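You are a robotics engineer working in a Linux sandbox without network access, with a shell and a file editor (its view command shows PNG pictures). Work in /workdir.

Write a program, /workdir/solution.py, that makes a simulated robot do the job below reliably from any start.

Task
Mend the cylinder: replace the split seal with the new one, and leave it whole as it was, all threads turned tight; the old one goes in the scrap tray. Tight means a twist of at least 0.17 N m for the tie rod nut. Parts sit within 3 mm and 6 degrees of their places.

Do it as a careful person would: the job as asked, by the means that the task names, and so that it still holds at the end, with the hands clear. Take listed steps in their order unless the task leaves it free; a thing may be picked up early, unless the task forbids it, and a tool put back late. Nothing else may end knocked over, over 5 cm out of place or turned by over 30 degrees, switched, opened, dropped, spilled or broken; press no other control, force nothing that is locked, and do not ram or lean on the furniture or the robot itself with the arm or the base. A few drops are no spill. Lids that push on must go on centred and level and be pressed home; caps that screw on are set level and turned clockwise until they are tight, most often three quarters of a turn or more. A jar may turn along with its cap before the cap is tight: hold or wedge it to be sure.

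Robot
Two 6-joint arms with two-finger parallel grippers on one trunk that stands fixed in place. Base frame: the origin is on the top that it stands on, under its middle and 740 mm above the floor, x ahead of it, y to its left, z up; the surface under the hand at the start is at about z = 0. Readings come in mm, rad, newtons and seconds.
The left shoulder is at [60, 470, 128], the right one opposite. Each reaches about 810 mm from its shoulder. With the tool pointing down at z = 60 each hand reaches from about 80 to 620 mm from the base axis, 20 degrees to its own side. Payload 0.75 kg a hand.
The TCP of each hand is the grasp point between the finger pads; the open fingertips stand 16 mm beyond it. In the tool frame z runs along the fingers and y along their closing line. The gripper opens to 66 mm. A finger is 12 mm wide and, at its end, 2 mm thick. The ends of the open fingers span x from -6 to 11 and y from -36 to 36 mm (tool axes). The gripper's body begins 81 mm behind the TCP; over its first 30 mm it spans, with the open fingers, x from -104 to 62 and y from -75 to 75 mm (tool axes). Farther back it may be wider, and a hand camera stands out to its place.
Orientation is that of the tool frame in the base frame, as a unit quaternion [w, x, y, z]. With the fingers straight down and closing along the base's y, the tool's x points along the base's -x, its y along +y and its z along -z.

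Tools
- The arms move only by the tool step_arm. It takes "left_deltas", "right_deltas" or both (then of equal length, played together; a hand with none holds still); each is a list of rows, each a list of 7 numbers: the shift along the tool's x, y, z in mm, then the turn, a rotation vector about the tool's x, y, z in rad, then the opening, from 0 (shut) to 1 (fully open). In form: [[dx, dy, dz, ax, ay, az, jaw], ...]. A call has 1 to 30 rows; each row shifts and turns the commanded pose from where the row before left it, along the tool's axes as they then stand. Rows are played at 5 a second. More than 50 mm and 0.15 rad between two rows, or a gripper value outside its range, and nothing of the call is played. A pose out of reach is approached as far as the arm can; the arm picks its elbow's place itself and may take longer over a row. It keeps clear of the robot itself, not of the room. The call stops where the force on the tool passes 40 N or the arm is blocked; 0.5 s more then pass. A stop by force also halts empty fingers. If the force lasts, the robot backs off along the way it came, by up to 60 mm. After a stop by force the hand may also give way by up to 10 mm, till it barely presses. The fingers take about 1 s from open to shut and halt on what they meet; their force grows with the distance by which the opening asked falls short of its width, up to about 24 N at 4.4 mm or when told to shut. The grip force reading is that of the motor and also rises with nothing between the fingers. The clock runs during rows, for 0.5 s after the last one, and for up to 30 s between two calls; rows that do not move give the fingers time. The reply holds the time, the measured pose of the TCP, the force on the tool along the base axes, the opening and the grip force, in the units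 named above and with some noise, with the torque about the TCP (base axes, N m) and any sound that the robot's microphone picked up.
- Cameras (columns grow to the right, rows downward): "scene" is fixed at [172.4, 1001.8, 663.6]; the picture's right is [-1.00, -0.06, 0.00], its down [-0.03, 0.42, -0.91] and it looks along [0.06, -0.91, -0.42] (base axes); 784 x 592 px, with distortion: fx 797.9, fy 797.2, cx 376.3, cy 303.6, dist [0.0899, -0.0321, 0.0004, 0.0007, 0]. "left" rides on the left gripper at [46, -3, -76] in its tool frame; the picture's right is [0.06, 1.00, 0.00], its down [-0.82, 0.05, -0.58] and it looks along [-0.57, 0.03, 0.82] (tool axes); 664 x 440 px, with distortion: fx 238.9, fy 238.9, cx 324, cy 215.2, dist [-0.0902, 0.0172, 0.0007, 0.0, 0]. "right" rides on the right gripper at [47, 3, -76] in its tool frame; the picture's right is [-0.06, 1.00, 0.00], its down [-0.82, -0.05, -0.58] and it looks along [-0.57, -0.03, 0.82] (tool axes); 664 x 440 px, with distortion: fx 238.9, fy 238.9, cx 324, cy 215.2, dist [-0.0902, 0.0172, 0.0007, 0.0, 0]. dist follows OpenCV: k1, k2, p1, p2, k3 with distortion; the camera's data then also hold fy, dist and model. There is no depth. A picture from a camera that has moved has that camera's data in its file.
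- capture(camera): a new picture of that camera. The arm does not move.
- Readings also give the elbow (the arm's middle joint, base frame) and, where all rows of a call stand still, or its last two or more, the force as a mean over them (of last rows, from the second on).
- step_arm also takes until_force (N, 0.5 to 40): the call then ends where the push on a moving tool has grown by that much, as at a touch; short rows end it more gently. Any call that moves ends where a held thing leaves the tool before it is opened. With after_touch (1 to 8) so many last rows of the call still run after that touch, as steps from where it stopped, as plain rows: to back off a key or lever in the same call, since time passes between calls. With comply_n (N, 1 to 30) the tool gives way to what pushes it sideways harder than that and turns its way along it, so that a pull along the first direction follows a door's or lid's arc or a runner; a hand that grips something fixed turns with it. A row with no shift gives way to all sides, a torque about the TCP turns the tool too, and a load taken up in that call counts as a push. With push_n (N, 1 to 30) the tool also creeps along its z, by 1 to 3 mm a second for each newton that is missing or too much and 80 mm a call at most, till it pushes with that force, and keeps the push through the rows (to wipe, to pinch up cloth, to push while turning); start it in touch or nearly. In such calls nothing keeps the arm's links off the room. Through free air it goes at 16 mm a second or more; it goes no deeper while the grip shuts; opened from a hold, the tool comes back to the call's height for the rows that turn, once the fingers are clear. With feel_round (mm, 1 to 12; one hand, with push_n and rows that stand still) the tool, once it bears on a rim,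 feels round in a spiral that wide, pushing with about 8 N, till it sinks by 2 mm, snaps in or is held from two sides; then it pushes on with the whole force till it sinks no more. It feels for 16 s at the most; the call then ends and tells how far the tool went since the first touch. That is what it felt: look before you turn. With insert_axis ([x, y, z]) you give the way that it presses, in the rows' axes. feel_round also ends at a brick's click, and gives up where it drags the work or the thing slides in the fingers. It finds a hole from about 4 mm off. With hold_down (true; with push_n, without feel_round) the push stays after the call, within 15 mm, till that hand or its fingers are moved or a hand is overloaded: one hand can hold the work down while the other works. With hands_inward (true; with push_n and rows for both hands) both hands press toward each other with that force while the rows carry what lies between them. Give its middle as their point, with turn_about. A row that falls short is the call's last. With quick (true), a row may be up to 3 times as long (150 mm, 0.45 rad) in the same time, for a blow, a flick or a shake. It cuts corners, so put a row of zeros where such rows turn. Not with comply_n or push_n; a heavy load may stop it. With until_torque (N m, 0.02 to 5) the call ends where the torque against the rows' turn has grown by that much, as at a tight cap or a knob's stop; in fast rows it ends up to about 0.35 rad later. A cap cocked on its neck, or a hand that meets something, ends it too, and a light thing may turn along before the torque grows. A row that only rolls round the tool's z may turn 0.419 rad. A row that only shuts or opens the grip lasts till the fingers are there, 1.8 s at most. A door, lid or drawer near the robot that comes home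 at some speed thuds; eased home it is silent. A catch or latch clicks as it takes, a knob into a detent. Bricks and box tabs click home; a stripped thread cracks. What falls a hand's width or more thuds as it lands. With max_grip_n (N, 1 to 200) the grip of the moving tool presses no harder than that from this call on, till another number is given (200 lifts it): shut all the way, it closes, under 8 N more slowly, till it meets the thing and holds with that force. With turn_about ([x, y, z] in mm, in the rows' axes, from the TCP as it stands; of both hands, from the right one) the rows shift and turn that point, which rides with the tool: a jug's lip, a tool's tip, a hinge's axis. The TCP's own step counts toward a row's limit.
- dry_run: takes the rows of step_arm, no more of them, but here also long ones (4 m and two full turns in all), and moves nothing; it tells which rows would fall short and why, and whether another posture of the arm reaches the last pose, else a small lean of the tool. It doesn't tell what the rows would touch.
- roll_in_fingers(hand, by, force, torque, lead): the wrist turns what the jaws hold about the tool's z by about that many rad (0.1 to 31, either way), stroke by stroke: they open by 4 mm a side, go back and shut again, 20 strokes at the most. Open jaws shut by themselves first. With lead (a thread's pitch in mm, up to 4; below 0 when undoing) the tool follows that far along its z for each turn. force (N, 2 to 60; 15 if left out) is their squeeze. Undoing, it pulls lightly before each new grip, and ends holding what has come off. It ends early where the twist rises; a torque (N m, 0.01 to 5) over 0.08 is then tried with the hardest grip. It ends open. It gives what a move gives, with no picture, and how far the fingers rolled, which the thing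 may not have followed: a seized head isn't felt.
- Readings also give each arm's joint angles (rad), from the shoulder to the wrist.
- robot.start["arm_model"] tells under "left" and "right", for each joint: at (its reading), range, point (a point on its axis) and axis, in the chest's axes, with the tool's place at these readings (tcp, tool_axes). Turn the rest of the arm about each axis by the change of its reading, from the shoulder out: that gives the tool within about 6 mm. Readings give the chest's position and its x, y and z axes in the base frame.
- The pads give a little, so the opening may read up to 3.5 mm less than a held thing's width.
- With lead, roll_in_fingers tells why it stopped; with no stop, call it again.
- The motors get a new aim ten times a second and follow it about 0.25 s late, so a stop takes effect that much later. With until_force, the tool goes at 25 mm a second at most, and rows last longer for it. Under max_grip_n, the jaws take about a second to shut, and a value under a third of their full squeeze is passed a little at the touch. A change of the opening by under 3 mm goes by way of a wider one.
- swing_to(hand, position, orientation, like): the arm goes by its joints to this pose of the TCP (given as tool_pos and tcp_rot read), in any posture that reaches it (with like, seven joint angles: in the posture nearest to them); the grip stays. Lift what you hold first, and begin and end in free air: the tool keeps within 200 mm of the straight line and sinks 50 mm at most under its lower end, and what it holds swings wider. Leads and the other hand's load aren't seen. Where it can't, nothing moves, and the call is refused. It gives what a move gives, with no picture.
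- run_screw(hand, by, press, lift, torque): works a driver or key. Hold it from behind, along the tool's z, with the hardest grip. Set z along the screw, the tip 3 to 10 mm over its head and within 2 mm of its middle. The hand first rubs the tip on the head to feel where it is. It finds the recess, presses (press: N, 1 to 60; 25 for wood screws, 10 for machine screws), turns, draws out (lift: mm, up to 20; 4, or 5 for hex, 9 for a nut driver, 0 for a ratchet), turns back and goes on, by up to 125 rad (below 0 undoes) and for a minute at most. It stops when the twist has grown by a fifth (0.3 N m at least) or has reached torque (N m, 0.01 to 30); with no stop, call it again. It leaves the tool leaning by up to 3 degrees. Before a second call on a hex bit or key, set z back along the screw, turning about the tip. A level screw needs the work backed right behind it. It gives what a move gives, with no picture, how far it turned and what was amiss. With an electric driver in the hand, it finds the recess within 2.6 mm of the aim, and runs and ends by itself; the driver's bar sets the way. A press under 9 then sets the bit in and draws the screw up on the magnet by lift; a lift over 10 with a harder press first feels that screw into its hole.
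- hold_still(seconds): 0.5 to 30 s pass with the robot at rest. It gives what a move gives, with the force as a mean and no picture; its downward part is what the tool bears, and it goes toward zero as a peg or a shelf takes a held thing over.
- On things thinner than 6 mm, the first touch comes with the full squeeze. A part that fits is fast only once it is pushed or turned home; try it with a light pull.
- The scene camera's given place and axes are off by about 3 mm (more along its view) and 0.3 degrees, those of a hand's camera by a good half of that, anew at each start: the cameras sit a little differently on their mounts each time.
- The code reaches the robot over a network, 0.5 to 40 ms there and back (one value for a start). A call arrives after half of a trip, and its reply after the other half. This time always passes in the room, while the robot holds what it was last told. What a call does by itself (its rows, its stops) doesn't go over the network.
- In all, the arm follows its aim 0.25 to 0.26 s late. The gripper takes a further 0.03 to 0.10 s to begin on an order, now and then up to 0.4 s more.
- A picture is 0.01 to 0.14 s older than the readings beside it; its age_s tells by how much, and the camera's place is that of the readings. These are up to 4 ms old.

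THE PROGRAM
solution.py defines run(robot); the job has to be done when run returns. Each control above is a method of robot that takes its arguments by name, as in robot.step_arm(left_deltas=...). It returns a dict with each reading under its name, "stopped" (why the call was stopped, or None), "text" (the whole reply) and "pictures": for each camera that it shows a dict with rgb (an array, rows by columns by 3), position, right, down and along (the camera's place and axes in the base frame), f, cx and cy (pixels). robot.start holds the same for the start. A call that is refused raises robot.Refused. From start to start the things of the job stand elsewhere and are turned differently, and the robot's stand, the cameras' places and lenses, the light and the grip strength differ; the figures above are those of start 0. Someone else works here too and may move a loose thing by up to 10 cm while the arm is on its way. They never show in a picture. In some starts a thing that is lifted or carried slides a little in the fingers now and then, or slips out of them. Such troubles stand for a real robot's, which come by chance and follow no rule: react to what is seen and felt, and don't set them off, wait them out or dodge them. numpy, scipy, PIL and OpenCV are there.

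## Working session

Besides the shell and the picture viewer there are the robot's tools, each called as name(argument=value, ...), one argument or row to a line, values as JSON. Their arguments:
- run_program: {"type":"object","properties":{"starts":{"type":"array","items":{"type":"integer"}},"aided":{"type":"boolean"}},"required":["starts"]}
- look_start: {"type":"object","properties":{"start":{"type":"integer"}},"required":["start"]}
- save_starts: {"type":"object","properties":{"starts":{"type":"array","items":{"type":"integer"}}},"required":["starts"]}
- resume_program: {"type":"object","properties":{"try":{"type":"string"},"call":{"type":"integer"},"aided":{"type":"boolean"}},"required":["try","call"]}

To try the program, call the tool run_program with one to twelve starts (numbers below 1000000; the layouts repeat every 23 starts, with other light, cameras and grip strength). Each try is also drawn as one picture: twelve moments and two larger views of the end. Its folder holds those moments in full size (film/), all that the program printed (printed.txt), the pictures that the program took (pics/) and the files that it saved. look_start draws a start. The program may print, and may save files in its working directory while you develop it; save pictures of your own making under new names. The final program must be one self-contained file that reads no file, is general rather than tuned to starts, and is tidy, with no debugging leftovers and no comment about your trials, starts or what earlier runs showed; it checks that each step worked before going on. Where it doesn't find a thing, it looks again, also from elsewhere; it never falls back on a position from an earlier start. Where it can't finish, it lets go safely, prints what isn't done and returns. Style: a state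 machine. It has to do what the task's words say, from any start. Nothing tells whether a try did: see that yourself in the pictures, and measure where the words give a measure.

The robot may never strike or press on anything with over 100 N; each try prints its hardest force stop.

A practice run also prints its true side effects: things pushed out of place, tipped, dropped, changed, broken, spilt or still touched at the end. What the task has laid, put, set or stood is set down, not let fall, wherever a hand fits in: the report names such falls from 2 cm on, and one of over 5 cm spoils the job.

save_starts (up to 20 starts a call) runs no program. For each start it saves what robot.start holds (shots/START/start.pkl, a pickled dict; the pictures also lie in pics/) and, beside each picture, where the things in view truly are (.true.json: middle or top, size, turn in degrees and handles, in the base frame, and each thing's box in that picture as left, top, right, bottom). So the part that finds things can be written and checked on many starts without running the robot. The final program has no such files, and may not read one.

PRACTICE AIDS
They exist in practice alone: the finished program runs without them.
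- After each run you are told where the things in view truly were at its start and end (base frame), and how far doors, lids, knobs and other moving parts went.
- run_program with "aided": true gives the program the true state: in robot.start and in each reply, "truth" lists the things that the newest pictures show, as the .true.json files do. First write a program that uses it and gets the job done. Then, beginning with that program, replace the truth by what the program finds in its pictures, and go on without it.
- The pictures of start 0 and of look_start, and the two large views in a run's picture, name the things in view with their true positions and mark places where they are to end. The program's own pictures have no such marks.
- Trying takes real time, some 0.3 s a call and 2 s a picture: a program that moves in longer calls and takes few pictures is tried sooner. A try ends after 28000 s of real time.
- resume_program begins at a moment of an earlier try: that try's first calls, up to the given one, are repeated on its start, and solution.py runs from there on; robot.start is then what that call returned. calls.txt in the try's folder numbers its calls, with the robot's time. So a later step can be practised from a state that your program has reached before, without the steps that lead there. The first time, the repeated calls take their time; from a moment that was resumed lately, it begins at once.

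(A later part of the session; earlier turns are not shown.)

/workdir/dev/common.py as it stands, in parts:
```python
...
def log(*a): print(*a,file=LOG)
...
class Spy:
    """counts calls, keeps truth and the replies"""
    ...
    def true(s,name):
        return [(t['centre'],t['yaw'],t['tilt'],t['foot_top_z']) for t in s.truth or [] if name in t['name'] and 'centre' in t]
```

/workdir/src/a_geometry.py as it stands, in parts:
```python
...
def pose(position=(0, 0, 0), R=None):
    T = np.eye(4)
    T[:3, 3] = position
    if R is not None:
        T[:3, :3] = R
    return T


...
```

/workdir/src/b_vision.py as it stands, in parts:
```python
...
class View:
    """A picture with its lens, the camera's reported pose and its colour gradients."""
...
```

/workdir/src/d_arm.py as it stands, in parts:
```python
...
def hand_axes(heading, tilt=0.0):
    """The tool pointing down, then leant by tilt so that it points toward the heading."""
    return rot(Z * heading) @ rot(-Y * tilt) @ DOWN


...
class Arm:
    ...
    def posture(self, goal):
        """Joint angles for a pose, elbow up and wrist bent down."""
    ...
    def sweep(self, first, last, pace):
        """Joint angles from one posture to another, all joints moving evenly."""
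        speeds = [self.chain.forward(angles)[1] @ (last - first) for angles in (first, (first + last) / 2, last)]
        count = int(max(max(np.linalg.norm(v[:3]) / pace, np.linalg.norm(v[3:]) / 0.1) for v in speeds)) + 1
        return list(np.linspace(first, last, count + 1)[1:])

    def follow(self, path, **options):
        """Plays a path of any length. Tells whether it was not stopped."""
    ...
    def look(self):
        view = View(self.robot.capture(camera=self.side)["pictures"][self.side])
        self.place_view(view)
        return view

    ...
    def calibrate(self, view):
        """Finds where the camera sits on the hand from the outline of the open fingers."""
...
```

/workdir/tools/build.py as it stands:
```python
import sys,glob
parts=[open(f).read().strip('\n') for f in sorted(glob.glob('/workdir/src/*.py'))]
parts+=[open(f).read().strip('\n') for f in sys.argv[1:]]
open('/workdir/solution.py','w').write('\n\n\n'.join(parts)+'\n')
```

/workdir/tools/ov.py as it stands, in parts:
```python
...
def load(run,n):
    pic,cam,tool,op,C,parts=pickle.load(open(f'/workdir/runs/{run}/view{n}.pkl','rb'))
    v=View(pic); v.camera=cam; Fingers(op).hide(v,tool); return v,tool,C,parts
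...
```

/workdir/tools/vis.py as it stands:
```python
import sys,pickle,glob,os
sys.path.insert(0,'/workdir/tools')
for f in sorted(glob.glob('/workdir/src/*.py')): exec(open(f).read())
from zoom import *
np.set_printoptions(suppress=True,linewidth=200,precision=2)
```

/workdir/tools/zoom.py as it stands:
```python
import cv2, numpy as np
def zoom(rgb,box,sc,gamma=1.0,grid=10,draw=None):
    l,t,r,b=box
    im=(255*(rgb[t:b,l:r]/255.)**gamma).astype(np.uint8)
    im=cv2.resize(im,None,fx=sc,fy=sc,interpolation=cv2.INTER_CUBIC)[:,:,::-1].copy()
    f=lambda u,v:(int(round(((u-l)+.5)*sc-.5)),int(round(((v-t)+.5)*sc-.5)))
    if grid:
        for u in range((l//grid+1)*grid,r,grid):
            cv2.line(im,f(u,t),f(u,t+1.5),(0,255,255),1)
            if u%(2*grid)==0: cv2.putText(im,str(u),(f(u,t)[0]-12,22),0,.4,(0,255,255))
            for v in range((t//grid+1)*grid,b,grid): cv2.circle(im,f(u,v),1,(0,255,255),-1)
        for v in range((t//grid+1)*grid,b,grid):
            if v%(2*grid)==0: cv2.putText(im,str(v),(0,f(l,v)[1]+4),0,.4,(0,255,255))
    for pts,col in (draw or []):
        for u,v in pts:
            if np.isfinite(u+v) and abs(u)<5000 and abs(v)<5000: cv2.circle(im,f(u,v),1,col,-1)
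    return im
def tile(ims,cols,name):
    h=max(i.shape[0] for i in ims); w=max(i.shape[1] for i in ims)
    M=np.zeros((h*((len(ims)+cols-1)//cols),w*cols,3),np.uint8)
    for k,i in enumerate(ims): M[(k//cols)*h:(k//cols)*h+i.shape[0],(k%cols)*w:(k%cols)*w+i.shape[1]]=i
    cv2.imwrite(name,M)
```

View /workdir/v/a.png

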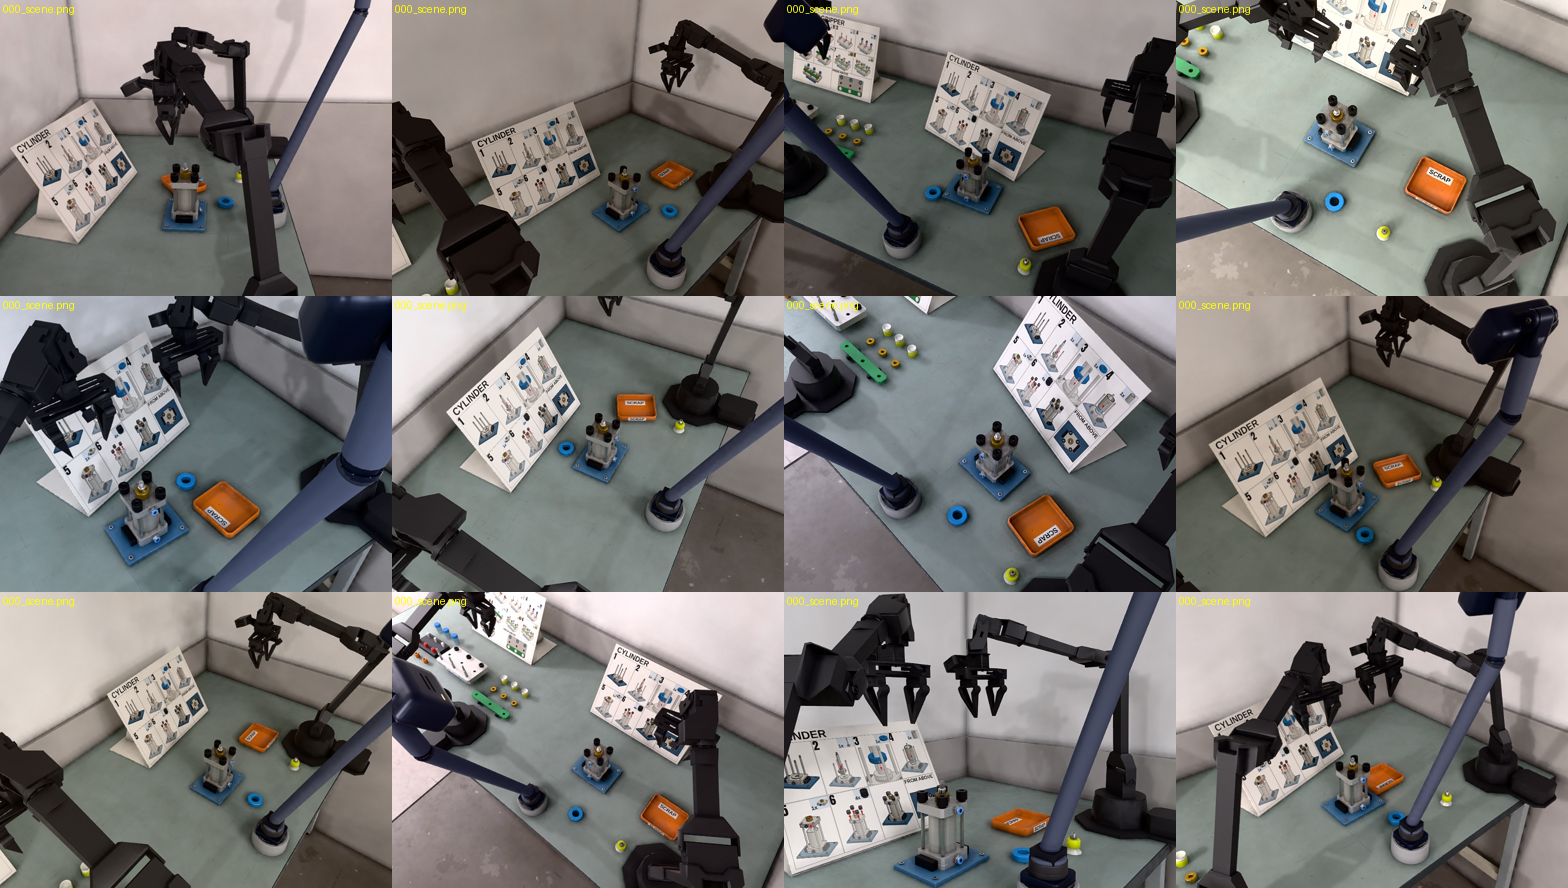

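```bash
cd /workdir
cat > /tmp/c1.py <<'E'
import sys; sys.path.insert(0,'/workdir/tools')
from vis import *
import json
rows={}
for k in range(12):
    S=pickle.load(open(f'/workdir/shots/{k}/start.pkl','rb'))
    tr=json.load(open(f'/workdir/shots/{k}/pics/000_scene.true.json'))
    if k==0: print(type(tr), (tr if isinstance(tr,list) else list(tr.values())[0])[:2] if True else '')
    print(k,np.round(S['left_tool_pos']),np.round(S['right_tool_pos']),S['left_width'],np.round(S['pictures']['scene']['position']),round(S['pictures']['scene']['f']),S['pictures']['scene']['rgb'].shape,S['pictures']['left']['rgb'].shape,round(S['pictures']['left']['f']))
S=pickle.load(open('/workdir/shots/6/start.pkl','rb')); v=View(S['pictures']['scene'])
cv2.imwrite('/workdir/v/a.png',zoom(v.rgb,(400,0,750,360),3,1,0))
E
python3 /tmp/c1.py
```

```text
Traceback (most recent call last):
  File "/tmp/c1.py", line 8, in <module>
    if k==0: print(type(tr), (tr if isinstance(tr,list) else list(tr.values())[0])[:2] if True else '')
                             ~~~~~~~~~~~~~~~~~~~~~~~~~~~~~~~~~~~~~~~~~~~~~~~~~~~~~^^^^
TypeError: 'float' object is not subscriptable
```

View /workdir/v/a.png

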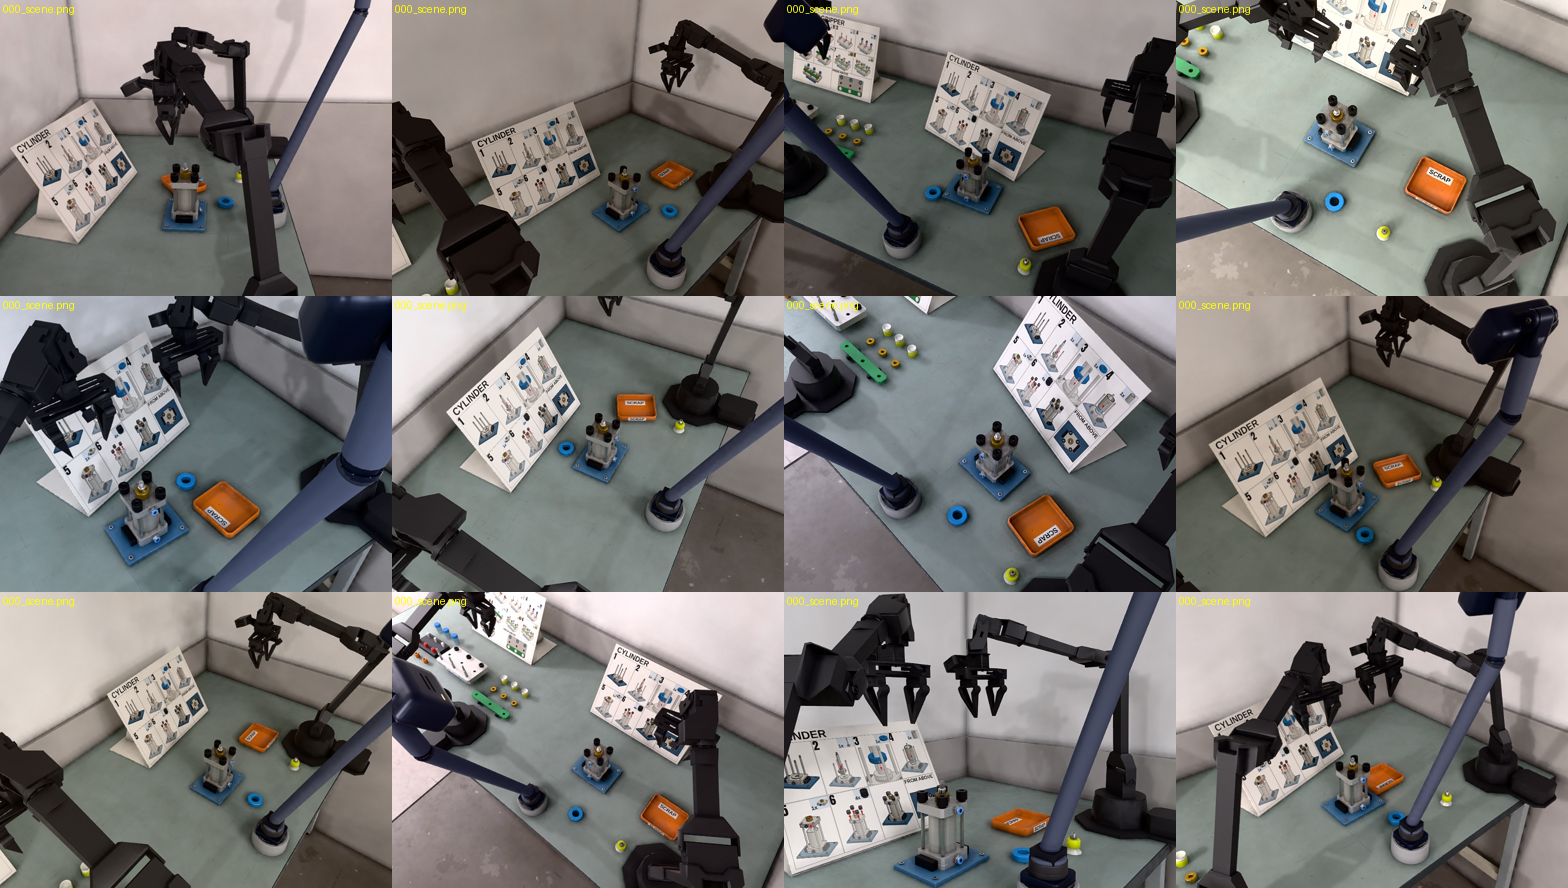

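```bash
cd /workdir && sed -i "s/    if k==0: print(type.*/    if k==0: print(str(tr)[:900])/" /tmp/c1.py && python3 /tmp/c1.py
```

```text
{'time_s': 0.0, 'things': [{'name': 'piston rod', 'centre': [243.0, 0.0, 98.0], 'size': [49.0, 49.0, 152.0], 'yaw': -90.0, 'tilt': 0, 'foot_top_z': [22.0, 174.0], 'box': [365, 326, 376, 345]}, {'name': 'new seal', 'centre': [122.0, -71.0, 7.0], 'size': [49.0, 48.0, 14.0], 'yaw': -128.0, 'tilt': 0, 'foot_top_z': [0.0, 14.0], 'box': [436, 394, 467, 417]}, {'name': 'cylinder barrel', 'centre': [243.0, 0.0, 74.0], 'size': [56.0, 56.0, 80.0], 'yaw': -90.0, 'tilt': 0, 'foot_top_z': [34.0, 114.0], 'box': [352, 377, 386, 423]}, {'name': 'cylinder head', 'centre': [237.0, 0.0, 129.0], 'size': [76.0, 88.0, 39.0], 'yaw': -90.0, 'tilt': 0, 'foot_top_z': [110.0, 149.0], 'box': [342, 339, 406, 378]}, {'name': 'tie rod nut', 'centre': [215.0, 28.0, 143.0], 'size': [23.0, 22.0, 22.0], 'yaw': -90.0, 'tilt': 0, 'foot_top_z': [132.0, 154.0], 'box': [381, 345, 398, 366]}, {'name': 'tie rod nut', 'centre': [
0 [273.  99. 304.] [ 262. -124.  304.] 65.8 [ 172. 1002.  664.] 798 (592, 784, 3) (440, 664, 3) 239
1 [301. 470. 326.] [ 335. -459.  328.] 66.2 [-299.  600.  788.] 681 (592, 784, 3) (440, 664, 3) 239
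2 [301. 470. 326.] [ 368. -451.  306.] 66.0 [-398. -390.  841.] 681 (592, 784, 3) (440, 664, 3) 239
3 [277.  88. 304.] [ 311. -170.  304.] 65.9 [ -87. -249. 1025.] 798 (592, 784, 3) (440, 664, 3) 239
4 [280.  77. 304.] [ 313. -167.  305.] 65.9 [-260.  231.  796.] 798 (592, 784, 3) (440, 664, 3) 239
5 [301. 470. 326.] [ 380. -437.  306.] 65.8 [-45. 579. 954.] 764 (592, 784, 3) (440, 664, 3) 239
6 [300. 470. 326.] [ 360. -451.  305.] 66.2 [-154. -431.  967.] 798 (592, 784, 3) (440, 664, 3) 239
7 [397. 471. 302.] [ 347. -472.  306.] 66.2 [-275.  522.  918.] 798 (592, 784, 3) (440, 664, 3) 239
8 [300. 470. 326.] [ 299. -434.  306.] 66.1 [-161.  603.  876.] 688 (592, 784, 3) (440, 664, 3) 239
9 [301. 470. 331.] [ 279. -312.  334.] 65.9 [-198. -375. 1007.] 585 (592, 784, 3) (440, 664, 3) 239
10 [282.  67. 304.] [ 296. -195.  305.] 65.8 [-314.  559.  366.] 798 (592, 784, 3) (440, 664, 3) 239
11 [274.  96. 304.] [ 262. -124.  329.] 65.8 [-526.  592.  801.] 798 (592, 784, 3) (440, 664, 3) 239
```

View /workdir/v/a.png

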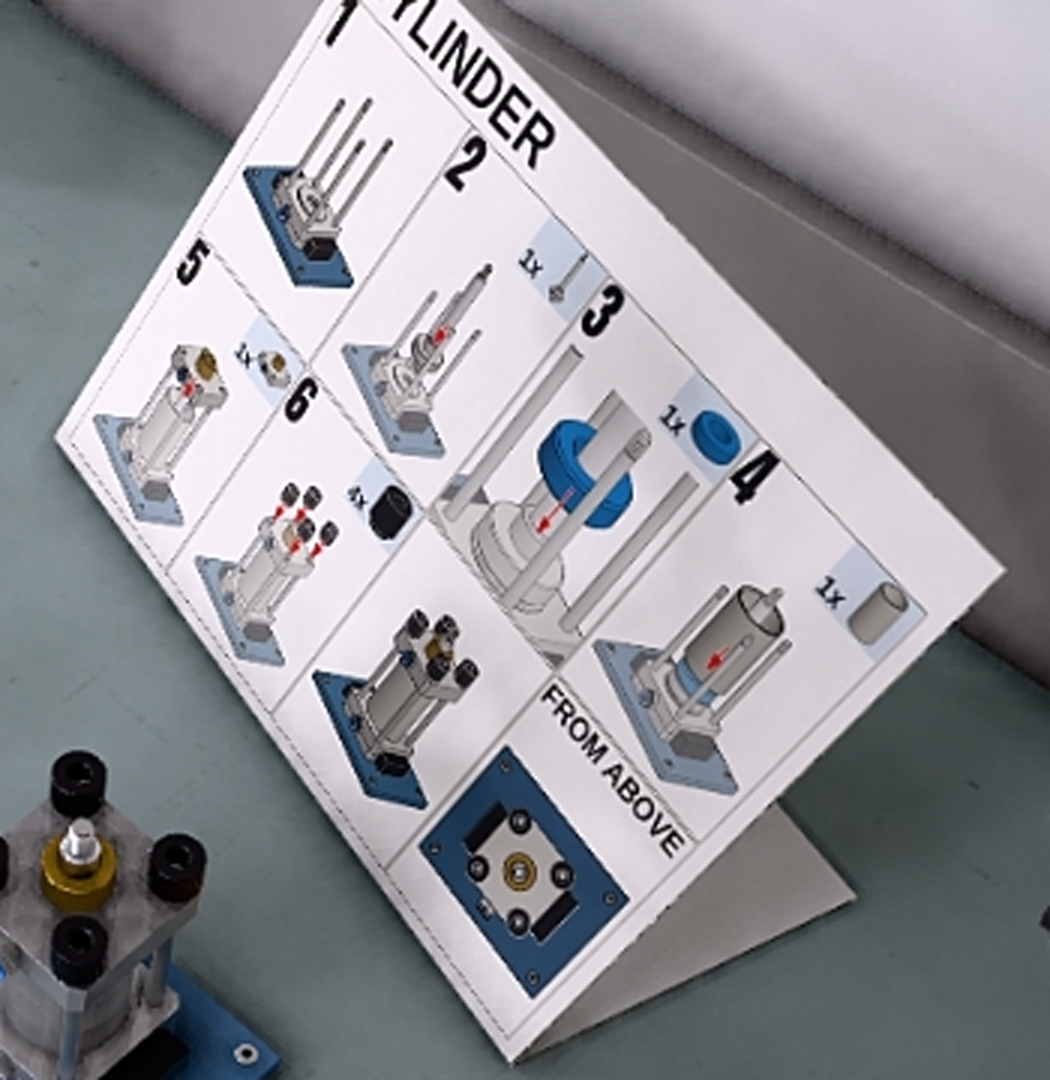

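```bash
cd /workdir && cat > dev/r6.py <<'E'
def run(robot):
    R=Spy(robot); arms={k:Arm(R,k) for k in ('left','right')}; out=[]
    for k,a in arms.items(): log(a.calibrate(View(robot.start['pictures'][k])))
    def go(a,x,y,z):
        s=1 if a.side=='left' else -1
        q=a.posture(pose([x,s*y,z],hand_axes(-s*np.pi/2))); a.follow(a.sweep(a.angles,q,30)); log(q,a.stopped)
    def snap(a):
        a.look(); out.append((a.side,R.pic,a.angles,a.mount,a.opening,R.truth))
    for a in arms.values(): go(a,250,400,300)
    R.capture(camera='scene'); out.append(('scene',R.pic,None,None,None,R.truth))
    for a in arms.values():
        snap(a); go(a,250,190,290); snap(a); go(a,250,400,300)
    pickle.dump(out,open('survey.pkl','wb'))
E
python3 tools/build.py dev/common.py dev/r6.py
```

```text
(no output)
```

run_program(
  starts=[0,1,2,4,5,6,7,9,10,11],
  aided=true,
)

```text
start 0: the program ran to its end; ended at 19 s after 11 calls; force stops 0; side effects: none; picture: runs/016_start0/film.png
truly, at the start (base frame, mm): piston rod middle [243.0, 0.0, 98.0], turned -90.0 degrees; new seal middle [122.0, -71.0, 7.0], turned -128.0 degrees; cylinder barrel middle [243.0, 0.0, 74.0], turned -90.0 degrees; cylinder head middle [237.0, 0.0, 129.0], turned -90.0 degrees; tie rod nut middle [215.0, 28.0, 143.0], turned -90.0 degrees; tie rod nut middle [271.0, 28.0, 143.0], turned -90.0 degrees; tie rod nut middle [215.0, -28.0, 143.0], turned -90.0 degrees; tie rod nut middle [271.0, -28.0, 143.0], turned -90.0 degrees; scrap tray top [262.0, -176.0, 4.0], turned -56.0 degrees; scrap tray middle [262.0, -176.0, 11.0], turned -56.0 degrees; yellow-capped suction cup middle [68.0, -230.0, 22.0], turned -80.0 degrees; leaflet middle [571.0, -73.0, 133.0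], turned -101.0 degrees
truly, at the end (base frame, mm): piston rod middle [243.0, 0.0, 98.0], turned -90.0 degrees; new seal middle [122.0, -71.0, 7.0], turned -128.0 degrees; cylinder barrel middle [243.0, 0.0, 74.0], turned -90.0 degrees; cylinder head middle [237.0, 0.0, 129.0], turned -90.0 degrees; tie rod nut middle [215.0, 28.0, 143.0], turned -90.0 degrees; tie rod nut middle [271.0, 28.0, 143.0], turned -90.0 degrees; tie rod nut middle [215.0, -28.0, 143.0], turned -90.0 degrees; tie rod nut middle [271.0, -28.0, 143.0], turned -90.0 degrees; scrap tray top [262.0, -176.0, 4.0], turned -56.0 degrees; brass stem nut middle [278.0, 480.0, 7.0], turned -90.0 degrees; bellows cup middle [348.0, 480.0, 15.0], turned -90.0 degrees; backing plate middle [206.0, 550.0, 16.0], turned -90.0 degrees; brass stem nut middle [278.0, 545.0, 7.0], turned -90.0 degrees; plate rest middle [206.0, 550.0, 6.0], turned -90.0 degrees; bellows cup middle [348.0, 545.0, 15.0], turned -90.0 degrees; brass stem nut middle [278.0, 610.0, 7.0], turned -90.0 degrees

start 1: the program crashed; ended at 0 s after 1 calls; force stops 0; side effects: none; picture: runs/016_start1/film.png
truly, at the start (base frame, mm): piston rod middle [243.0, -100.0, 98.0], turned -90.0 degrees; new seal middle [131.0, -213.0, 7.0], turned 105.0 degrees; cylinder barrel middle [243.0, -100.0, 74.0], turned -90.0 degrees; cylinder head middle [237.0, -100.0, 129.0], turned -90.0 degrees; tie rod nut middle [215.0, -72.0, 143.0], turned -90.0 degrees; tie rod nut middle [271.0, -72.0, 143.0], turned -90.0 degrees; tie rod nut middle [215.0, -128.0, 143.0], turned -90.0 degrees; tie rod nut middle [271.0, -128.0, 143.0], turned -90.0 degrees; scrap tray top [243.0, -390.0, 4.0], turned -90.0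 degrees; bellows cup middle [348.0, 445.0, 15.0], turned -90.0 degrees; bellows cup middle [348.0, 510.0, 15.0], turned -90.0 degrees; brass stem nut middle [278.0, 445.0, 7.0], turned -90.0 degrees; brass stem nut middle [278.0, 510.0, 7.0], turned -90.0 degrees; backing plate middle [206.0, 450.0, 16.0], turned -90.0 degrees; bellows cup middle [348.0, 380.0, 15.0], turned -90.0 degrees; brass stem nut middle [278.0, 380.0, 7.0], turned -90.0 degrees
truly, at the end (base frame, mm): piston rod middle [243.0, -100.0, 98.0], turned -90.0 degrees; new seal middle [131.0, -213.0, 7.0], turned 105.0 degrees; cylinder barrel middle [243.0, -100.0, 74.0], turned -90.0 degrees; cylinder head middle [237.0, -100.0, 129.0], turned -90.0 degrees; tie rod nut middle [215.0, -72.0, 143.0], turned -90.0 degrees; tie rod nut middle [271.0, -72.0, 143.0], turned -90.0 degrees; tie rod nut middle [215.0, -128.0, 143.0], turned -90.0 degrees; tie rod nut middle [271.0, -128.0, 143.0], turned -90.0 degrees; scrap tray top [243.0, -390.0, 4.0], turned -90.0 degrees; bellows cup middle [348.0, 445.0, 15.0], turned -90.0 degrees; bellows cup middle [348.0, 510.0, 15.0], turned -90.0 degrees; brass stem nut middle [278.0, 445.0, 7.0], turned -90.0 degrees; brass stem nut middle [278.0, 510.0, 7.0], turned -90.0 degrees; backing plate middle [206.0, 450.0, 16.0], turned -90.0 degrees; bellows cup middle [348.0, 380.0, 15.0], turned -90.0 degrees; brass stem nut middle [278.0, 380.0, 7.0], turned -90.0 degrees
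Traceback (most recent call last):
  File "solution.py", line 847, in run
    for a in arms.values(): go(a,250,400,300)
                            ~~^^^^^^^^^^^^^^^
  File "solution.py", line 844, in go
    q=a.posture(pose([x,s*y,z],hand_axes(-s*np.pi/2))); a.follow(a.sweep(a.angles,q,30)); log(q,a.stopped)
                                                        ~~~~~~~~^^^^^^^^^^^^^^^^^^^^^^^^
  File "solution.py", line 667, in follow
    self.play(path[k:k + 30], **options)
    ~~~~~~~~~^^^^^^^^^^^^^^^^^^^^^^^^^^^
  File "solution.py", line 620, in play
    self.send(self.rows(commands), **options)
    ~~~~~~~~~^^^^^^^^^^^^^^^^^^^^^^^^^^^^^^^^
  File "solution.py", line 629, in send
    return self.read(self.robot.step_arm(**{self.side + "_deltas": rows}, **options))
                     ~~~~~~~~~~~~~~~~~~~^^^^^^^^^^^^^^^^^^^^^^^^^^^^^^^^^^^^^^^^^^^^
  File "solution.py", line 828, in f
    s.n+=1; r=getattr(s.r,k)(**kw)
              ~~~~~~~~~~~~~~^^^^^^
Refused: 1.0030303030303032 is not a number from 0 to 1

start 2: the program crashed; ended at 4 s after 2 calls; force stops 0; side effects: none; picture: runs/016_start2/film.png
truly, at the start (base frame, mm): piston rod middle [243.0, -100.0, 98.0], turned -90.0 degrees; new seal middle [183.0, 10.0, 7.0], turned 108.0 degrees; cylinder barrel middle [243.0, -100.0, 74.0], turned -90.0 degrees; cylinder head middle [237.0, -100.0, 129.0], turned -90.0 degrees; tie rod nut middle [215.0, -72.0, 143.0], turned -90.0 degrees; tie rod nut middle [271.0, -72.0, 143.0], turned -90.0 degrees; tie rod nut middle [215.0, -128.0, 143.0], turned -90.0 degrees; tie rod nut middle [271.0, -128.0, 143.0], turned -90.0 degrees; scrap tray top [206.0, -347.0, 4.0], turned 132.0 degrees; bellows cup middle [348.0, 445.0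, 15.0], turned -90.0 degrees; bellows cup middle [348.0, 510.0, 15.0], turned -90.0 degrees; brass stem nut middle [278.0, 445.0, 7.0], turned -90.0 degrees; brass stem nut middle [278.0, 510.0, 7.0], turned -90.0 degrees; backing plate middle [206.0, 450.0, 16.0], turned -90.0 degrees; bellows cup middle [348.0, 380.0, 15.0], turned -90.0 degrees; brass stem nut middle [278.0, 380.0, 7.0], turned -90.0 degrees
truly, at the end (base frame, mm): piston rod middle [243.0, -100.0, 98.0], turned -90.0 degrees; new seal middle [183.0, 10.0, 7.0], turned 108.0 degrees; cylinder barrel middle [243.0, -100.0, 74.0], turned -90.0 degrees; cylinder head middle [237.0, -100.0, 129.0], turned -90.0 degrees; tie rod nut middle [215.0, -72.0, 143.0], turned -90.0 degrees; tie rod nut middle [271.0, -72.0, 143.0], turned -90.0 degrees; tie rod nut middle [215.0, -128.0, 143.0], turned -90.0 degrees; tie rod nut middle [271.0, -128.0, 143.0], turned -90.0 degrees; scrap tray top [206.0, -347.0, 4.0], turned 132.0 degrees; backing plate middle [206.0, 450.0, 16.0], turned -90.0 degrees; brass stem nut middle [278.0, 380.0, 7.0], turned -90.0 degrees; brass stem nut middle [278.0, 445.0, 7.0], turned -90.0 degrees; bellows cup middle [348.0, 380.0, 15.0], turned -90.0 degrees; plate rest middle [206.0, 450.0, 6.0], turned -90.0 degrees; bellows cup middle [348.0, 445.0, 15.0], turned -90.0 degrees; brass stem nut middle [278.0, 510.0, 7.0], turned -90.0 degrees
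Traceback (most recent call last):
  File "solution.py", line 847, in run
    for a in arms.values(): go(a,250,400,300)
                            ~~^^^^^^^^^^^^^^^
  File "solution.py", line 844, in go
    q=a.posture(pose([x,s*y,z],hand_axes(-s*np.pi/2))); a.follow(a.sweep(a.angles,q,30)); log(q,a.stopped)
                                                        ~~~~~~~~^^^^^^^^^^^^^^^^^^^^^^^^
  File "solution.py", line 667, in follow
    self.play(path[k:k + 30], **options)
    ~~~~~~~~~^^^^^^^^^^^^^^^^^^^^^^^^^^^
  File "solution.py", line 620, in play
    self.send(self.rows(commands), **options)
    ~~~~~~~~~^^^^^^^^^^^^^^^^^^^^^^^^^^^^^^^^
  File "solution.py", line 629, in send
    return self.read(self.robot.step_arm(**{self.side + "_deltas": rows}, **options))
                     ~~~~~~~~~~~~~~~~~~~^^^^^^^^^^^^^^^^^^^^^^^^^^^^^^^^^^^^^^^^^^^^
  File "solution.py", line 828, in f
    s.n+=1; r=getattr(s.r,k)(**kw)
              ~~~~~~~~~~~~~~^^^^^^
Refused: 1.0015151515151515 is not a number from 0 to 1

start 4: the program ran to its end; ended at 19 s after 11 calls; force stops 0; side effects: none; picture: runs/016_start4/film.png
truly, at the start (base frame, mm): piston rod middle [243.0, 0.0, 98.0], turned -90.0 degrees; new seal middle [311.0, -159.0, 7.0], turned 177.0 degrees; cylinder barrel middle [243.0, 0.0, 74.0], turned -90.0 degrees; cylinder head middle [237.0, 0.0, 129.0], turned -90.0 degrees; tie rod nut middle [215.0, 28.0, 143.0], turned -90.0 degrees; tie rod nut middle [271.0, 28.0, 143.0], turned -90.0 degrees; tie rod nut middle [215.0, -28.0, 143.0], turned -90.0 degrees; tie rod nut middle [271.0, -28.0, 143.0], turned -90.0 degrees; scrap tray top [180.0, -187.0, 4.0], turned 7.0 degrees; leaflet middle [517.0, -71.0, 133.0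], turned -70.0 degrees; scrap tray middle [180.0, -187.0, 11.0], turned 7.0 degrees
truly, at the end (base frame, mm): piston rod middle [243.0, 0.0, 98.0], turned -90.0 degrees; new seal middle [311.0, -159.0, 7.0], turned 177.0 degrees; cylinder barrel middle [243.0, 0.0, 74.0], turned -90.0 degrees; cylinder head middle [237.0, 0.0, 129.0], turned -90.0 degrees; tie rod nut middle [215.0, 28.0, 143.0], turned -90.0 degrees; tie rod nut middle [271.0, 28.0, 143.0], turned -90.0 degrees; tie rod nut middle [215.0, -28.0, 143.0], turned -90.0 degrees; tie rod nut middle [271.0, -28.0, 143.0], turned -90.0 degrees; scrap tray top [180.0, -187.0, 4.0], turned 7.0 degrees; brass stem nut middle [278.0, 480.0, 7.0], turned -90.0 degrees; bellows cup middle [348.0, 480.0, 15.0], turned -90.0 degrees; backing plate middle [206.0, 550.0, 16.0], turned -90.0 degrees; brass stem nut middle [278.0, 545.0, 7.0], turned -90.0 degrees; plate rest middle [206.0, 550.0, 6.0], turned -90.0 degrees; bellows cup middle [348.0, 545.0, 15.0], turned -90.0 degrees; brass stem nut middle [278.0, 610.0, 7.0], turned -90.0 degrees

start 5: the program crashed; ended at 4 s after 2 calls; force stops 0; side effects: none; picture: runs/016_start5/film.png
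truly, at the start (base frame, mm): piston rod middle [243.0, -100.0, 98.0], turned -90.0 degrees; new seal middle [356.0, -78.0, 7.0], turned -105.0 degrees; cylinder barrel middle [243.0, -100.0, 74.0], turned -90.0 degrees; cylinder head middle [237.0, -100.0, 129.0], turned -90.0 degrees; tie rod nut middle [215.0, -72.0, 143.0], turned -90.0 degrees; tie rod nut middle [271.0, -72.0, 143.0], turned -90.0 degrees; tie rod nut middle [215.0, -128.0, 143.0], turned -90.0 degrees; tie rod nut middle [271.0, -128.0, 143.0], turned -90.0 degrees; scrap tray top [230.0, -348.0, 4.0], turned -153.0 degrees; bellows cup middle [348.0, 445.0, 15.0], turned -90.0 degrees; bellows cup middle [348.0, 510.0, 15.0], turned -90.0 degrees; brass stem nut middle [278.0, 445.0, 7.0], turned -90.0 degrees; brass stem nut middle [278.0, 510.0, 7.0], turned -90.0 degrees; backing plate middle [206.0, 450.0, 16.0], turned -90.0 degrees; bellows cup middle [348.0, 380.0, 15.0], turned -90.0 degrees; brass stem nut middle [278.0, 380.0, 7.0], turned -90.0 degrees
truly, at the end (base frame, mm): piston rod middle [243.0, -100.0, 98.0], turned -90.0 degrees; new seal middle [356.0, -78.0, 7.0], turned -105.0 degrees; cylinder barrel middle [243.0, -100.0, 74.0], turned -90.0 degrees; cylinder head middle [237.0, -100.0, 129.0], turned -90.0 degrees; tie rod nut middle [215.0, -72.0, 143.0], turned -90.0 degrees; tie rod nut middle [271.0, -72.0, 143.0], turned -90.0 degrees; tie rod nut middle [215.0, -128.0, 143.0], turned -90.0 degrees; tie rod nut middle [271.0, -128.0, 143.0], turned -90.0 degrees; scrap tray top [230.0, -348.0, 4.0], turned -153.0 degrees; backing plate middle [206.0, 450.0, 16.0], turned -90.0 degrees; brass stem nut middle [278.0, 380.0, 7.0], turned -90.0 degrees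; brass stem nut middle [278.0, 445.0, 7.0], turned -90.0 degrees; bellows cup middle [348.0, 380.0, 15.0], turned -90.0 degrees; plate rest middle [206.0, 450.0, 6.0], turned -90.0 degrees; bellows cup middle [348.0, 445.0, 15.0], turned -90.0 degrees; brass stem nut middle [278.0, 510.0, 7.0], turned -90.0 degrees
Traceback (most recent call last):
  File "solution.py", line 847, in run
    for a in arms.values(): go(a,250,400,300)
                            ~~^^^^^^^^^^^^^^^
  File "solution.py", line 844, in go
    q=a.posture(pose([x,s*y,z],hand_axes(-s*np.pi/2))); a.follow(a.sweep(a.angles,q,30)); log(q,a.stopped)
                                                        ~~~~~~~~^^^^^^^^^^^^^^^^^^^^^^^^
  File "solution.py", line 667, in follow
    self.play(path[k:k + 30], **options)
    ~~~~~~~~~^^^^^^^^^^^^^^^^^^^^^^^^^^^
  File "solution.py", line 620, in play
    self.send(self.rows(commands), **options)
    ~~~~~~~~~^^^^^^^^^^^^^^^^^^^^^^^^^^^^^^^^
  File "solution.py", line 629, in send
    return self.read(self.robot.step_arm(**{self.side + "_deltas": rows}, **options))
                     ~~~~~~~~~~~~~~~~~~~^^^^^^^^^^^^^^^^^^^^^^^^^^^^^^^^^^^^^^^^^^^^
  File "solution.py", line 828, in f
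    s.n+=1; r=getattr(s.r,k)(**kw)
              ~~~~~~~~~~~~~~^^^^^^
Refused: 1.0045454545454544 is not a number from 0 to 1

start 6: the program crashed; ended at 0 s after 1 calls; force stops 0; side effects: none; picture: runs/016_start6/film.png
truly, at the start (base frame, mm): piston rod middle [243.0, -100.0, 98.0], turned -90.0 degrees; new seal middle [76.0, -134.0, 7.0], turned -179.0 degrees; cylinder barrel middle [243.0, -100.0, 74.0], turned -90.0 degrees; cylinder head middle [237.0, -100.0, 129.0], turned -90.0 degrees; tie rod nut middle [215.0, -72.0, 143.0], turned -90.0 degrees; tie rod nut middle [271.0, -72.0, 143.0], turned -90.0 degrees; tie rod nut middle [215.0, -128.0, 143.0], turned -90.0 degrees; tie rod nut middle [271.0, -128.0, 143.0], turned -90.0 degrees; scrap tray top [209.0, -294.0, 4.0], turned 169.0 degrees; bellows cup middle [348.0, 445.0, 15.0], turned -90.0 degrees; bellows cup middle [348.0, 510.0, 15.0], turned -90.0 degrees; brass stem nut middle [278.0, 445.0, 7.0], turned -90.0 degrees; brass stem nut middle [278.0, 510.0, 7.0], turned -90.0 degrees; backing plate middle [206.0, 450.0, 16.0], turned -90.0 degrees; bellows cup middle [348.0, 380.0, 15.0], turned -90.0 degrees; brass stem nut middle [278.0, 380.0, 7.0], turned -90.0 degrees
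truly, at the end (base frame, mm): piston rod middle [243.0, -100.0, 98.0], turned -90.0 degrees; new seal middle [76.0, -134.0, 7.0], turned -179.0 degrees; cylinder barrel middle [243.0, -100.0, 74.0], turned -90.0 degrees; cylinder head middle [237.0, -100.0, 129.0], turned -90.0 degrees; tie rod nut middle [215.0, -72.0, 143.0], turned -90.0 degrees; tie rod nut middle [271.0, -72.0, 143.0], turned -90.0 degrees; tie rod nut middle [215.0, -128.0, 143.0], turned -90.0 degrees; tie rod nut middle [271.0, -128.0, 143.0], turned -90.0 degrees; scrap tray top [209.0, -294.0, 4.0], turned 169.0 degrees; bellows cup middle [348.0, 445.0, 15.0], turned -90.0 degrees; bellows cup middle [348.0, 510.0, 15.0], turned -90.0 degrees; brass stem nut middle [278.0, 445.0, 7.0], turned -90.0 degrees; brass stem nut middle [278.0, 510.0, 7.0], turned -90.0 degrees; backing plate middle [206.0, 450.0, 16.0], turned -90.0 degrees; bellows cup middle [348.0, 380.0, 15.0], turned -90.0 degrees; brass stem nut middle [278.0, 380.0, 7.0], turned -90.0 degrees
Traceback (most recent call last):
  File "solution.py", line 847, in run
    for a in arms.values(): go(a,250,400,300)
                            ~~^^^^^^^^^^^^^^^
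  File "solution.py", line 844, in go
    q=a.posture(pose([x,s*y,z],hand_axes(-s*np.pi/2))); a.follow(a.sweep(a.angles,q,30)); log(q,a.stopped)
                                                        ~~~~~~~~^^^^^^^^^^^^^^^^^^^^^^^^
  File "solution.py", line 667, in follow
    self.play(path[k:k + 30], **options)
    ~~~~~~~~~^^^^^^^^^^^^^^^^^^^^^^^^^^^
  File "solution.py", line 620, in play
    self.send(self.rows(commands), **options)
    ~~~~~~~~~^^^^^^^^^^^^^^^^^^^^^^^^^^^^^^^^
  File "solution.py", line 629, in send
    return self.read(self.robot.step_arm(**{self.side + "_deltas": rows}, **options))
                     ~~~~~~~~~~~~~~~~~~~^^^^^^^^^^^^^^^^^^^^^^^^^^^^^^^^^^^^^^^^^^^^
  File "solution.py", line 828, in f
    s.n+=1; r=getattr(s.r,k)(**kw)
              ~~~~~~~~~~~~~~^^^^^^
Refused: 1.0030303030303032 is not a number from 0 to 1

start 7: the program crashed; ended at 0 s after 1 calls; force stops 0; side effects: none; picture: runs/016_start7/film.png
truly, at the start (base frame, mm): piston rod middle [243.0, -100.0, 98.0], turned -90.0 degrees; new seal middle [135.0, -40.0, 7.0], turned 106.0 degrees; cylinder barrel middle [243.0, -100.0, 74.0], turned -90.0 degrees; cylinder head middle [237.0, -100.0, 129.0], turned -90.0 degrees; tie rod nut middle [215.0, -72.0, 143.0], turned -90.0 degrees; tie rod nut middle [271.0, -72.0, 143.0], turned -90.0 degrees; tie rod nut middle [215.0, -128.0, 143.0], turned -90.0 degrees; tie rod nut middle [271.0, -128.0, 143.0], turned -90.0 degrees; scrap tray top [203.0, -309.0, 4.0], turned -122.0 degrees; bellows cup middle [348.0, 445.0, 15.0], turned -90.0 degrees; bellows cup middle [348.0, 510.0, 15.0], turned -90.0 degrees; bellows cup middle [348.0, 380.0, 15.0], turned -90.0 degrees; brass stem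 nut middle [278.0, 445.0, 7.0], turned -90.0 degrees; brass stem nut middle [278.0, 510.0, 7.0], turned -90.0 degrees; brass stem nut middle [278.0, 380.0, 7.0], turned -90.0 degrees; leaflet middle [597.0, 700.0, 133.0], turned -90.0 degrees
truly, at the end (base frame, mm): piston rod middle [243.0, -100.0, 98.0], turned -90.0 degrees; new seal middle [135.0, -40.0, 7.0], turned 106.0 degrees; cylinder barrel middle [243.0, -100.0, 74.0], turned -90.0 degrees; cylinder head middle [237.0, -100.0, 129.0], turned -90.0 degrees; tie rod nut middle [215.0, -72.0, 143.0], turned -90.0 degrees; tie rod nut middle [271.0, -72.0, 143.0], turned -90.0 degrees; tie rod nut middle [215.0, -128.0, 143.0], turned -90.0 degrees; tie rod nut middle [271.0, -128.0, 143.0], turned -90.0 degrees; scrap tray top [203.0, -309.0, 4.0], turned -122.0 degrees; bellows cup middle [348.0, 445.0, 15.0], turned -90.0 degrees; bellows cup middle [348.0, 510.0, 15.0], turned -90.0 degrees; bellows cup middle [348.0, 380.0, 15.0], turned -90.0 degrees; brass stem nut middle [278.0, 445.0, 7.0], turned -90.0 degrees; brass stem nut middle [278.0, 510.0, 7.0], turned -90.0 degrees; brass stem nut middle [278.0, 380.0, 7.0], turned -90.0 degrees; leaflet middle [597.0, 700.0, 133.0], turned -90.0 degrees
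Traceback (most recent call last):
  File "solution.py", line 847, in run
    for a in arms.values(): go(a,250,400,300)
                            ~~^^^^^^^^^^^^^^^
  File "solution.py", line 844, in go
    q=a.posture(pose([x,s*y,z],hand_axes(-s*np.pi/2))); a.follow(a.sweep(a.angles,q,30)); log(q,a.stopped)
                                                        ~~~~~~~~^^^^^^^^^^^^^^^^^^^^^^^^
  File "solution.py", line 667, in follow
    self.play(path[k:k + 30], **options)
    ~~~~~~~~~^^^^^^^^^^^^^^^^^^^^^^^^^^^
  File "solution.py", line 620, in play
    self.send(self.rows(commands), **options)
    ~~~~~~~~~^^^^^^^^^^^^^^^^^^^^^^^^^^^^^^^^
  File "solution.py", line 629, in send
    return self.read(self.robot.step_arm(**{self.side + "_deltas": rows}, **options))
                     ~~~~~~~~~~~~~~~~~~~^^^^^^^^^^^^^^^^^^^^^^^^^^^^^^^^^^^^^^^^^^^^
  File "solution.py", line 828, in f
    s.n+=1; r=getattr(s.r,k)(**kw)
              ~~~~~~~~~~~~~~^^^^^^
Refused: 1.0030303030303032 is not a number from 0 to 1

start 9: the program ran to its end; ended at 19 s after 11 calls; force stops 0; side effects: none; picture: runs/016_start9/film.png
truly, at the start (base frame, mm): piston rod middle [243.0, -100.0, 98.0], turned -90.0 degrees; new seal middle [59.0, -147.0, 7.0], turned -18.0 degrees; cylinder barrel middle [243.0, -100.0, 74.0], turned -90.0 degrees; cylinder head middle [237.0, -100.0, 129.0], turned -90.0 degrees; tie rod nut middle [215.0, -72.0, 143.0], turned -90.0 degrees; tie rod nut middle [271.0, -72.0, 143.0], turned -90.0 degrees; tie rod nut middle [215.0, -128.0, 143.0], turned -90.0 degrees; tie rod nut middle [271.0, -128.0, 143.0], turned -90.0 degrees; scrap tray top [243.0, -390.0, 4.0], turned -90.0 degrees; bellows cup middle [348.0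, 445.0, 15.0], turned -90.0 degrees; bellows cup middle [348.0, 510.0, 15.0], turned -90.0 degrees; brass stem nut middle [278.0, 445.0, 7.0], turned -90.0 degrees; brass stem nut middle [278.0, 510.0, 7.0], turned -90.0 degrees; backing plate middle [206.0, 450.0, 16.0], turned -90.0 degrees; bellows cup middle [348.0, 380.0, 15.0], turned -90.0 degrees; brass stem nut middle [278.0, 380.0, 7.0], turned -90.0 degrees
truly, at the end (base frame, mm): piston rod middle [243.0, -100.0, 98.0], turned -90.0 degrees; new seal middle [59.0, -147.0, 7.0], turned -18.0 degrees; cylinder barrel middle [243.0, -100.0, 74.0], turned -90.0 degrees; cylinder head middle [237.0, -100.0, 129.0], turned -90.0 degrees; tie rod nut middle [215.0, -72.0, 143.0], turned -90.0 degrees; tie rod nut middle [271.0, -72.0, 143.0], turned -90.0 degrees; tie rod nut middle [215.0, -128.0, 143.0], turned -90.0 degrees; tie rod nut middle [271.0, -128.0, 143.0], turned -90.0 degrees; scrap tray top [243.0, -390.0, 4.0], turned -90.0 degrees; backing plate middle [206.0, 450.0, 16.0], turned -90.0 degrees; brass stem nut middle [278.0, 380.0, 7.0], turned -90.0 degrees; brass stem nut middle [278.0, 445.0, 7.0], turned -90.0 degrees; scrap tray middle [243.0, -390.0, 11.0], turned -90.0 degrees; plate rest middle [206.0, 450.0, 6.0], turned -90.0 degrees; bellows cup middle [348.0, 380.0, 15.0], turned -90.0 degrees; bellows cup middle [348.0, 445.0, 15.0], turned -90.0 degrees

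start 10: the program crashed; ended at 4 s after 2 calls; force stops 0; side effects: none; picture: runs/016_start10/film.png
truly, at the start (base frame, mm): piston rod middle [243.0, 0.0, 98.0], turned -90.0 degrees; new seal middle [132.0, -129.0, 7.0], turned -86.0 degrees; cylinder barrel middle [243.0, 0.0, 74.0], turned -90.0 degrees; cylinder head middle [237.0, 0.0, 129.0], turned -90.0 degrees; tie rod nut middle [215.0, 28.0, 143.0], turned -90.0 degrees; tie rod nut middle [271.0, 28.0, 143.0], turned -90.0 degrees; tie rod nut middle [215.0, -28.0, 143.0], turned -90.0 degrees; tie rod nut middle [271.0, -28.0, 143.0], turned -90.0 degrees; scrap tray top [243.0, -290.0, 4.0], turned -90.0 degrees; scrap tray middle [243.0, -290.0, 11.0], turned -90.0 degrees; leaflet middle [510.0, 6.0, 133.0], turned -93.0 degrees; yellow-capped suction cup middle [68.0, -230.0, 22.0], turned -80.0 degrees
truly, at the end (base frame, mm): piston rod middle [243.0, 0.0, 98.0], turned -90.0 degrees; new seal middle [132.0, -129.0, 7.0], turned -86.0 degrees; cylinder barrel middle [243.0, 0.0, 74.0], turned -90.0 degrees; cylinder head middle [237.0, 0.0, 129.0], turned -90.0 degrees; tie rod nut middle [215.0, 28.0, 143.0], turned -90.0 degrees; tie rod nut middle [271.0, 28.0, 143.0], turned -90.0 degrees; tie rod nut middle [215.0, -28.0, 143.0], turned -90.0 degrees; tie rod nut middle [271.0, -28.0, 143.0], turned -90.0 degrees; scrap tray top [243.0, -290.0, 4.0], turned -90.0 degrees; brass stem nut middle [278.0, 480.0, 7.0], turned -90.0 degrees; bellows cup middle [348.0, 480.0, 15.0], turned -90.0 degrees; scrap tray middle [243.0, -290.0, 11.0], turned -90.0 degrees; backing plate middle [206.0, 550.0, 16.0], turned -90.0 degrees; brass stem nut middle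 [278.0, 545.0, 7.0], turned -90.0 degrees; plate rest middle [206.0, 550.0, 6.0], turned -90.0 degrees; bellows cup middle [348.0, 545.0, 15.0], turned -90.0 degrees
Traceback (most recent call last):
  File "solution.py", line 847, in run
    for a in arms.values(): go(a,250,400,300)
                            ~~^^^^^^^^^^^^^^^
  File "solution.py", line 844, in go
    q=a.posture(pose([x,s*y,z],hand_axes(-s*np.pi/2))); a.follow(a.sweep(a.angles,q,30)); log(q,a.stopped)
                                                        ~~~~~~~~^^^^^^^^^^^^^^^^^^^^^^^^
  File "solution.py", line 667, in follow
    self.play(path[k:k + 30], **options)
    ~~~~~~~~~^^^^^^^^^^^^^^^^^^^^^^^^^^^
  File "solution.py", line 620, in play
    self.send(self.rows(commands), **options)
    ~~~~~~~~~^^^^^^^^^^^^^^^^^^^^^^^^^^^^^^^^
  File "solution.py", line 629, in send
    return self.read(self.robot.step_arm(**{self.side + "_deltas": rows}, **options))
                     ~~~~~~~~~~~~~~~~~~~^^^^^^^^^^^^^^^^^^^^^^^^^^^^^^^^^^^^^^^^^^^^
  File "solution.py", line 828, in f
    s.n+=1; r=getattr(s.r,k)(**kw)
              ~~~~~~~~~~~~~~^^^^^^
Refused: 1.0030303030303032 is not a number from 0 to 1

start 11: the program ran to its end; ended at 18 s after 11 calls; force stops 0; side effects: none; picture: runs/016_start11/film.png
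truly, at the start (base frame, mm): piston rod middle [243.0, 0.0, 98.0], turned -90.0 degrees; new seal middle [108.0, -55.0, 7.0], turned -174.0 degrees; cylinder barrel middle [243.0, 0.0, 74.0], turned -90.0 degrees; cylinder head middle [237.0, 0.0, 129.0], turned -90.0 degrees; tie rod nut middle [215.0, 28.0, 143.0], turned -90.0 degrees; tie rod nut middle [271.0, 28.0, 143.0], turned -90.0 degrees; tie rod nut middle [215.0, -28.0, 143.0], turned -90.0 degrees; tie rod nut middle [271.0, -28.0, 143.0], turned -90.0 degrees; scrap tray top [286.0, -146.0, 4.0], turned 92.0 degrees; scrap tray middle [286.0, -146.0, 11.0], turned 92.0 degrees; leaflet middle [531.0, 74.0, 133.0], turned -74.0 degrees; yellow-capped suction cup middle [68.0, -230.0, 22.0], turned -80.0 degrees
truly, at the end (base frame, mm): piston rod middle [243.0, 0.0, 98.0], turned -90.0 degrees; new seal middle [108.0, -55.0, 7.0], turned -174.0 degrees; cylinder barrel middle [243.0, 0.0, 74.0], turned -90.0 degrees; cylinder head middle [237.0, 0.0, 129.0], turned -90.0 degrees; tie rod nut middle [215.0, 28.0, 143.0], turned -90.0 degrees; tie rod nut middle [271.0, 28.0, 143.0], turned -90.0 degrees; tie rod nut middle [215.0, -28.0, 143.0], turned -90.0 degrees; tie rod nut middle [271.0, -28.0, 143.0], turned -90.0 degrees; scrap tray top [286.0, -146.0, 4.0], turned 92.0 degrees; brass stem nut middle [278.0, 480.0, 7.0], turned -90.0 degrees; bellows cup middle [348.0, 480.0, 15.0], turned -90.0 degrees; backing plate middle [206.0, 550.0, 16.0], turned -90.0 degrees; brass stem nut middle [278.0, 545.0, 7.0], turned -90.0 degrees; plate rest middle [206.0, 550.0, 6.0], turned -90.0 degrees; bellows cup middle [348.0, 545.0, 15.0], turned -90.0 degrees; brass stem nut middle [278.0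, 610.0, 7.0], turned -90.0 degrees
```

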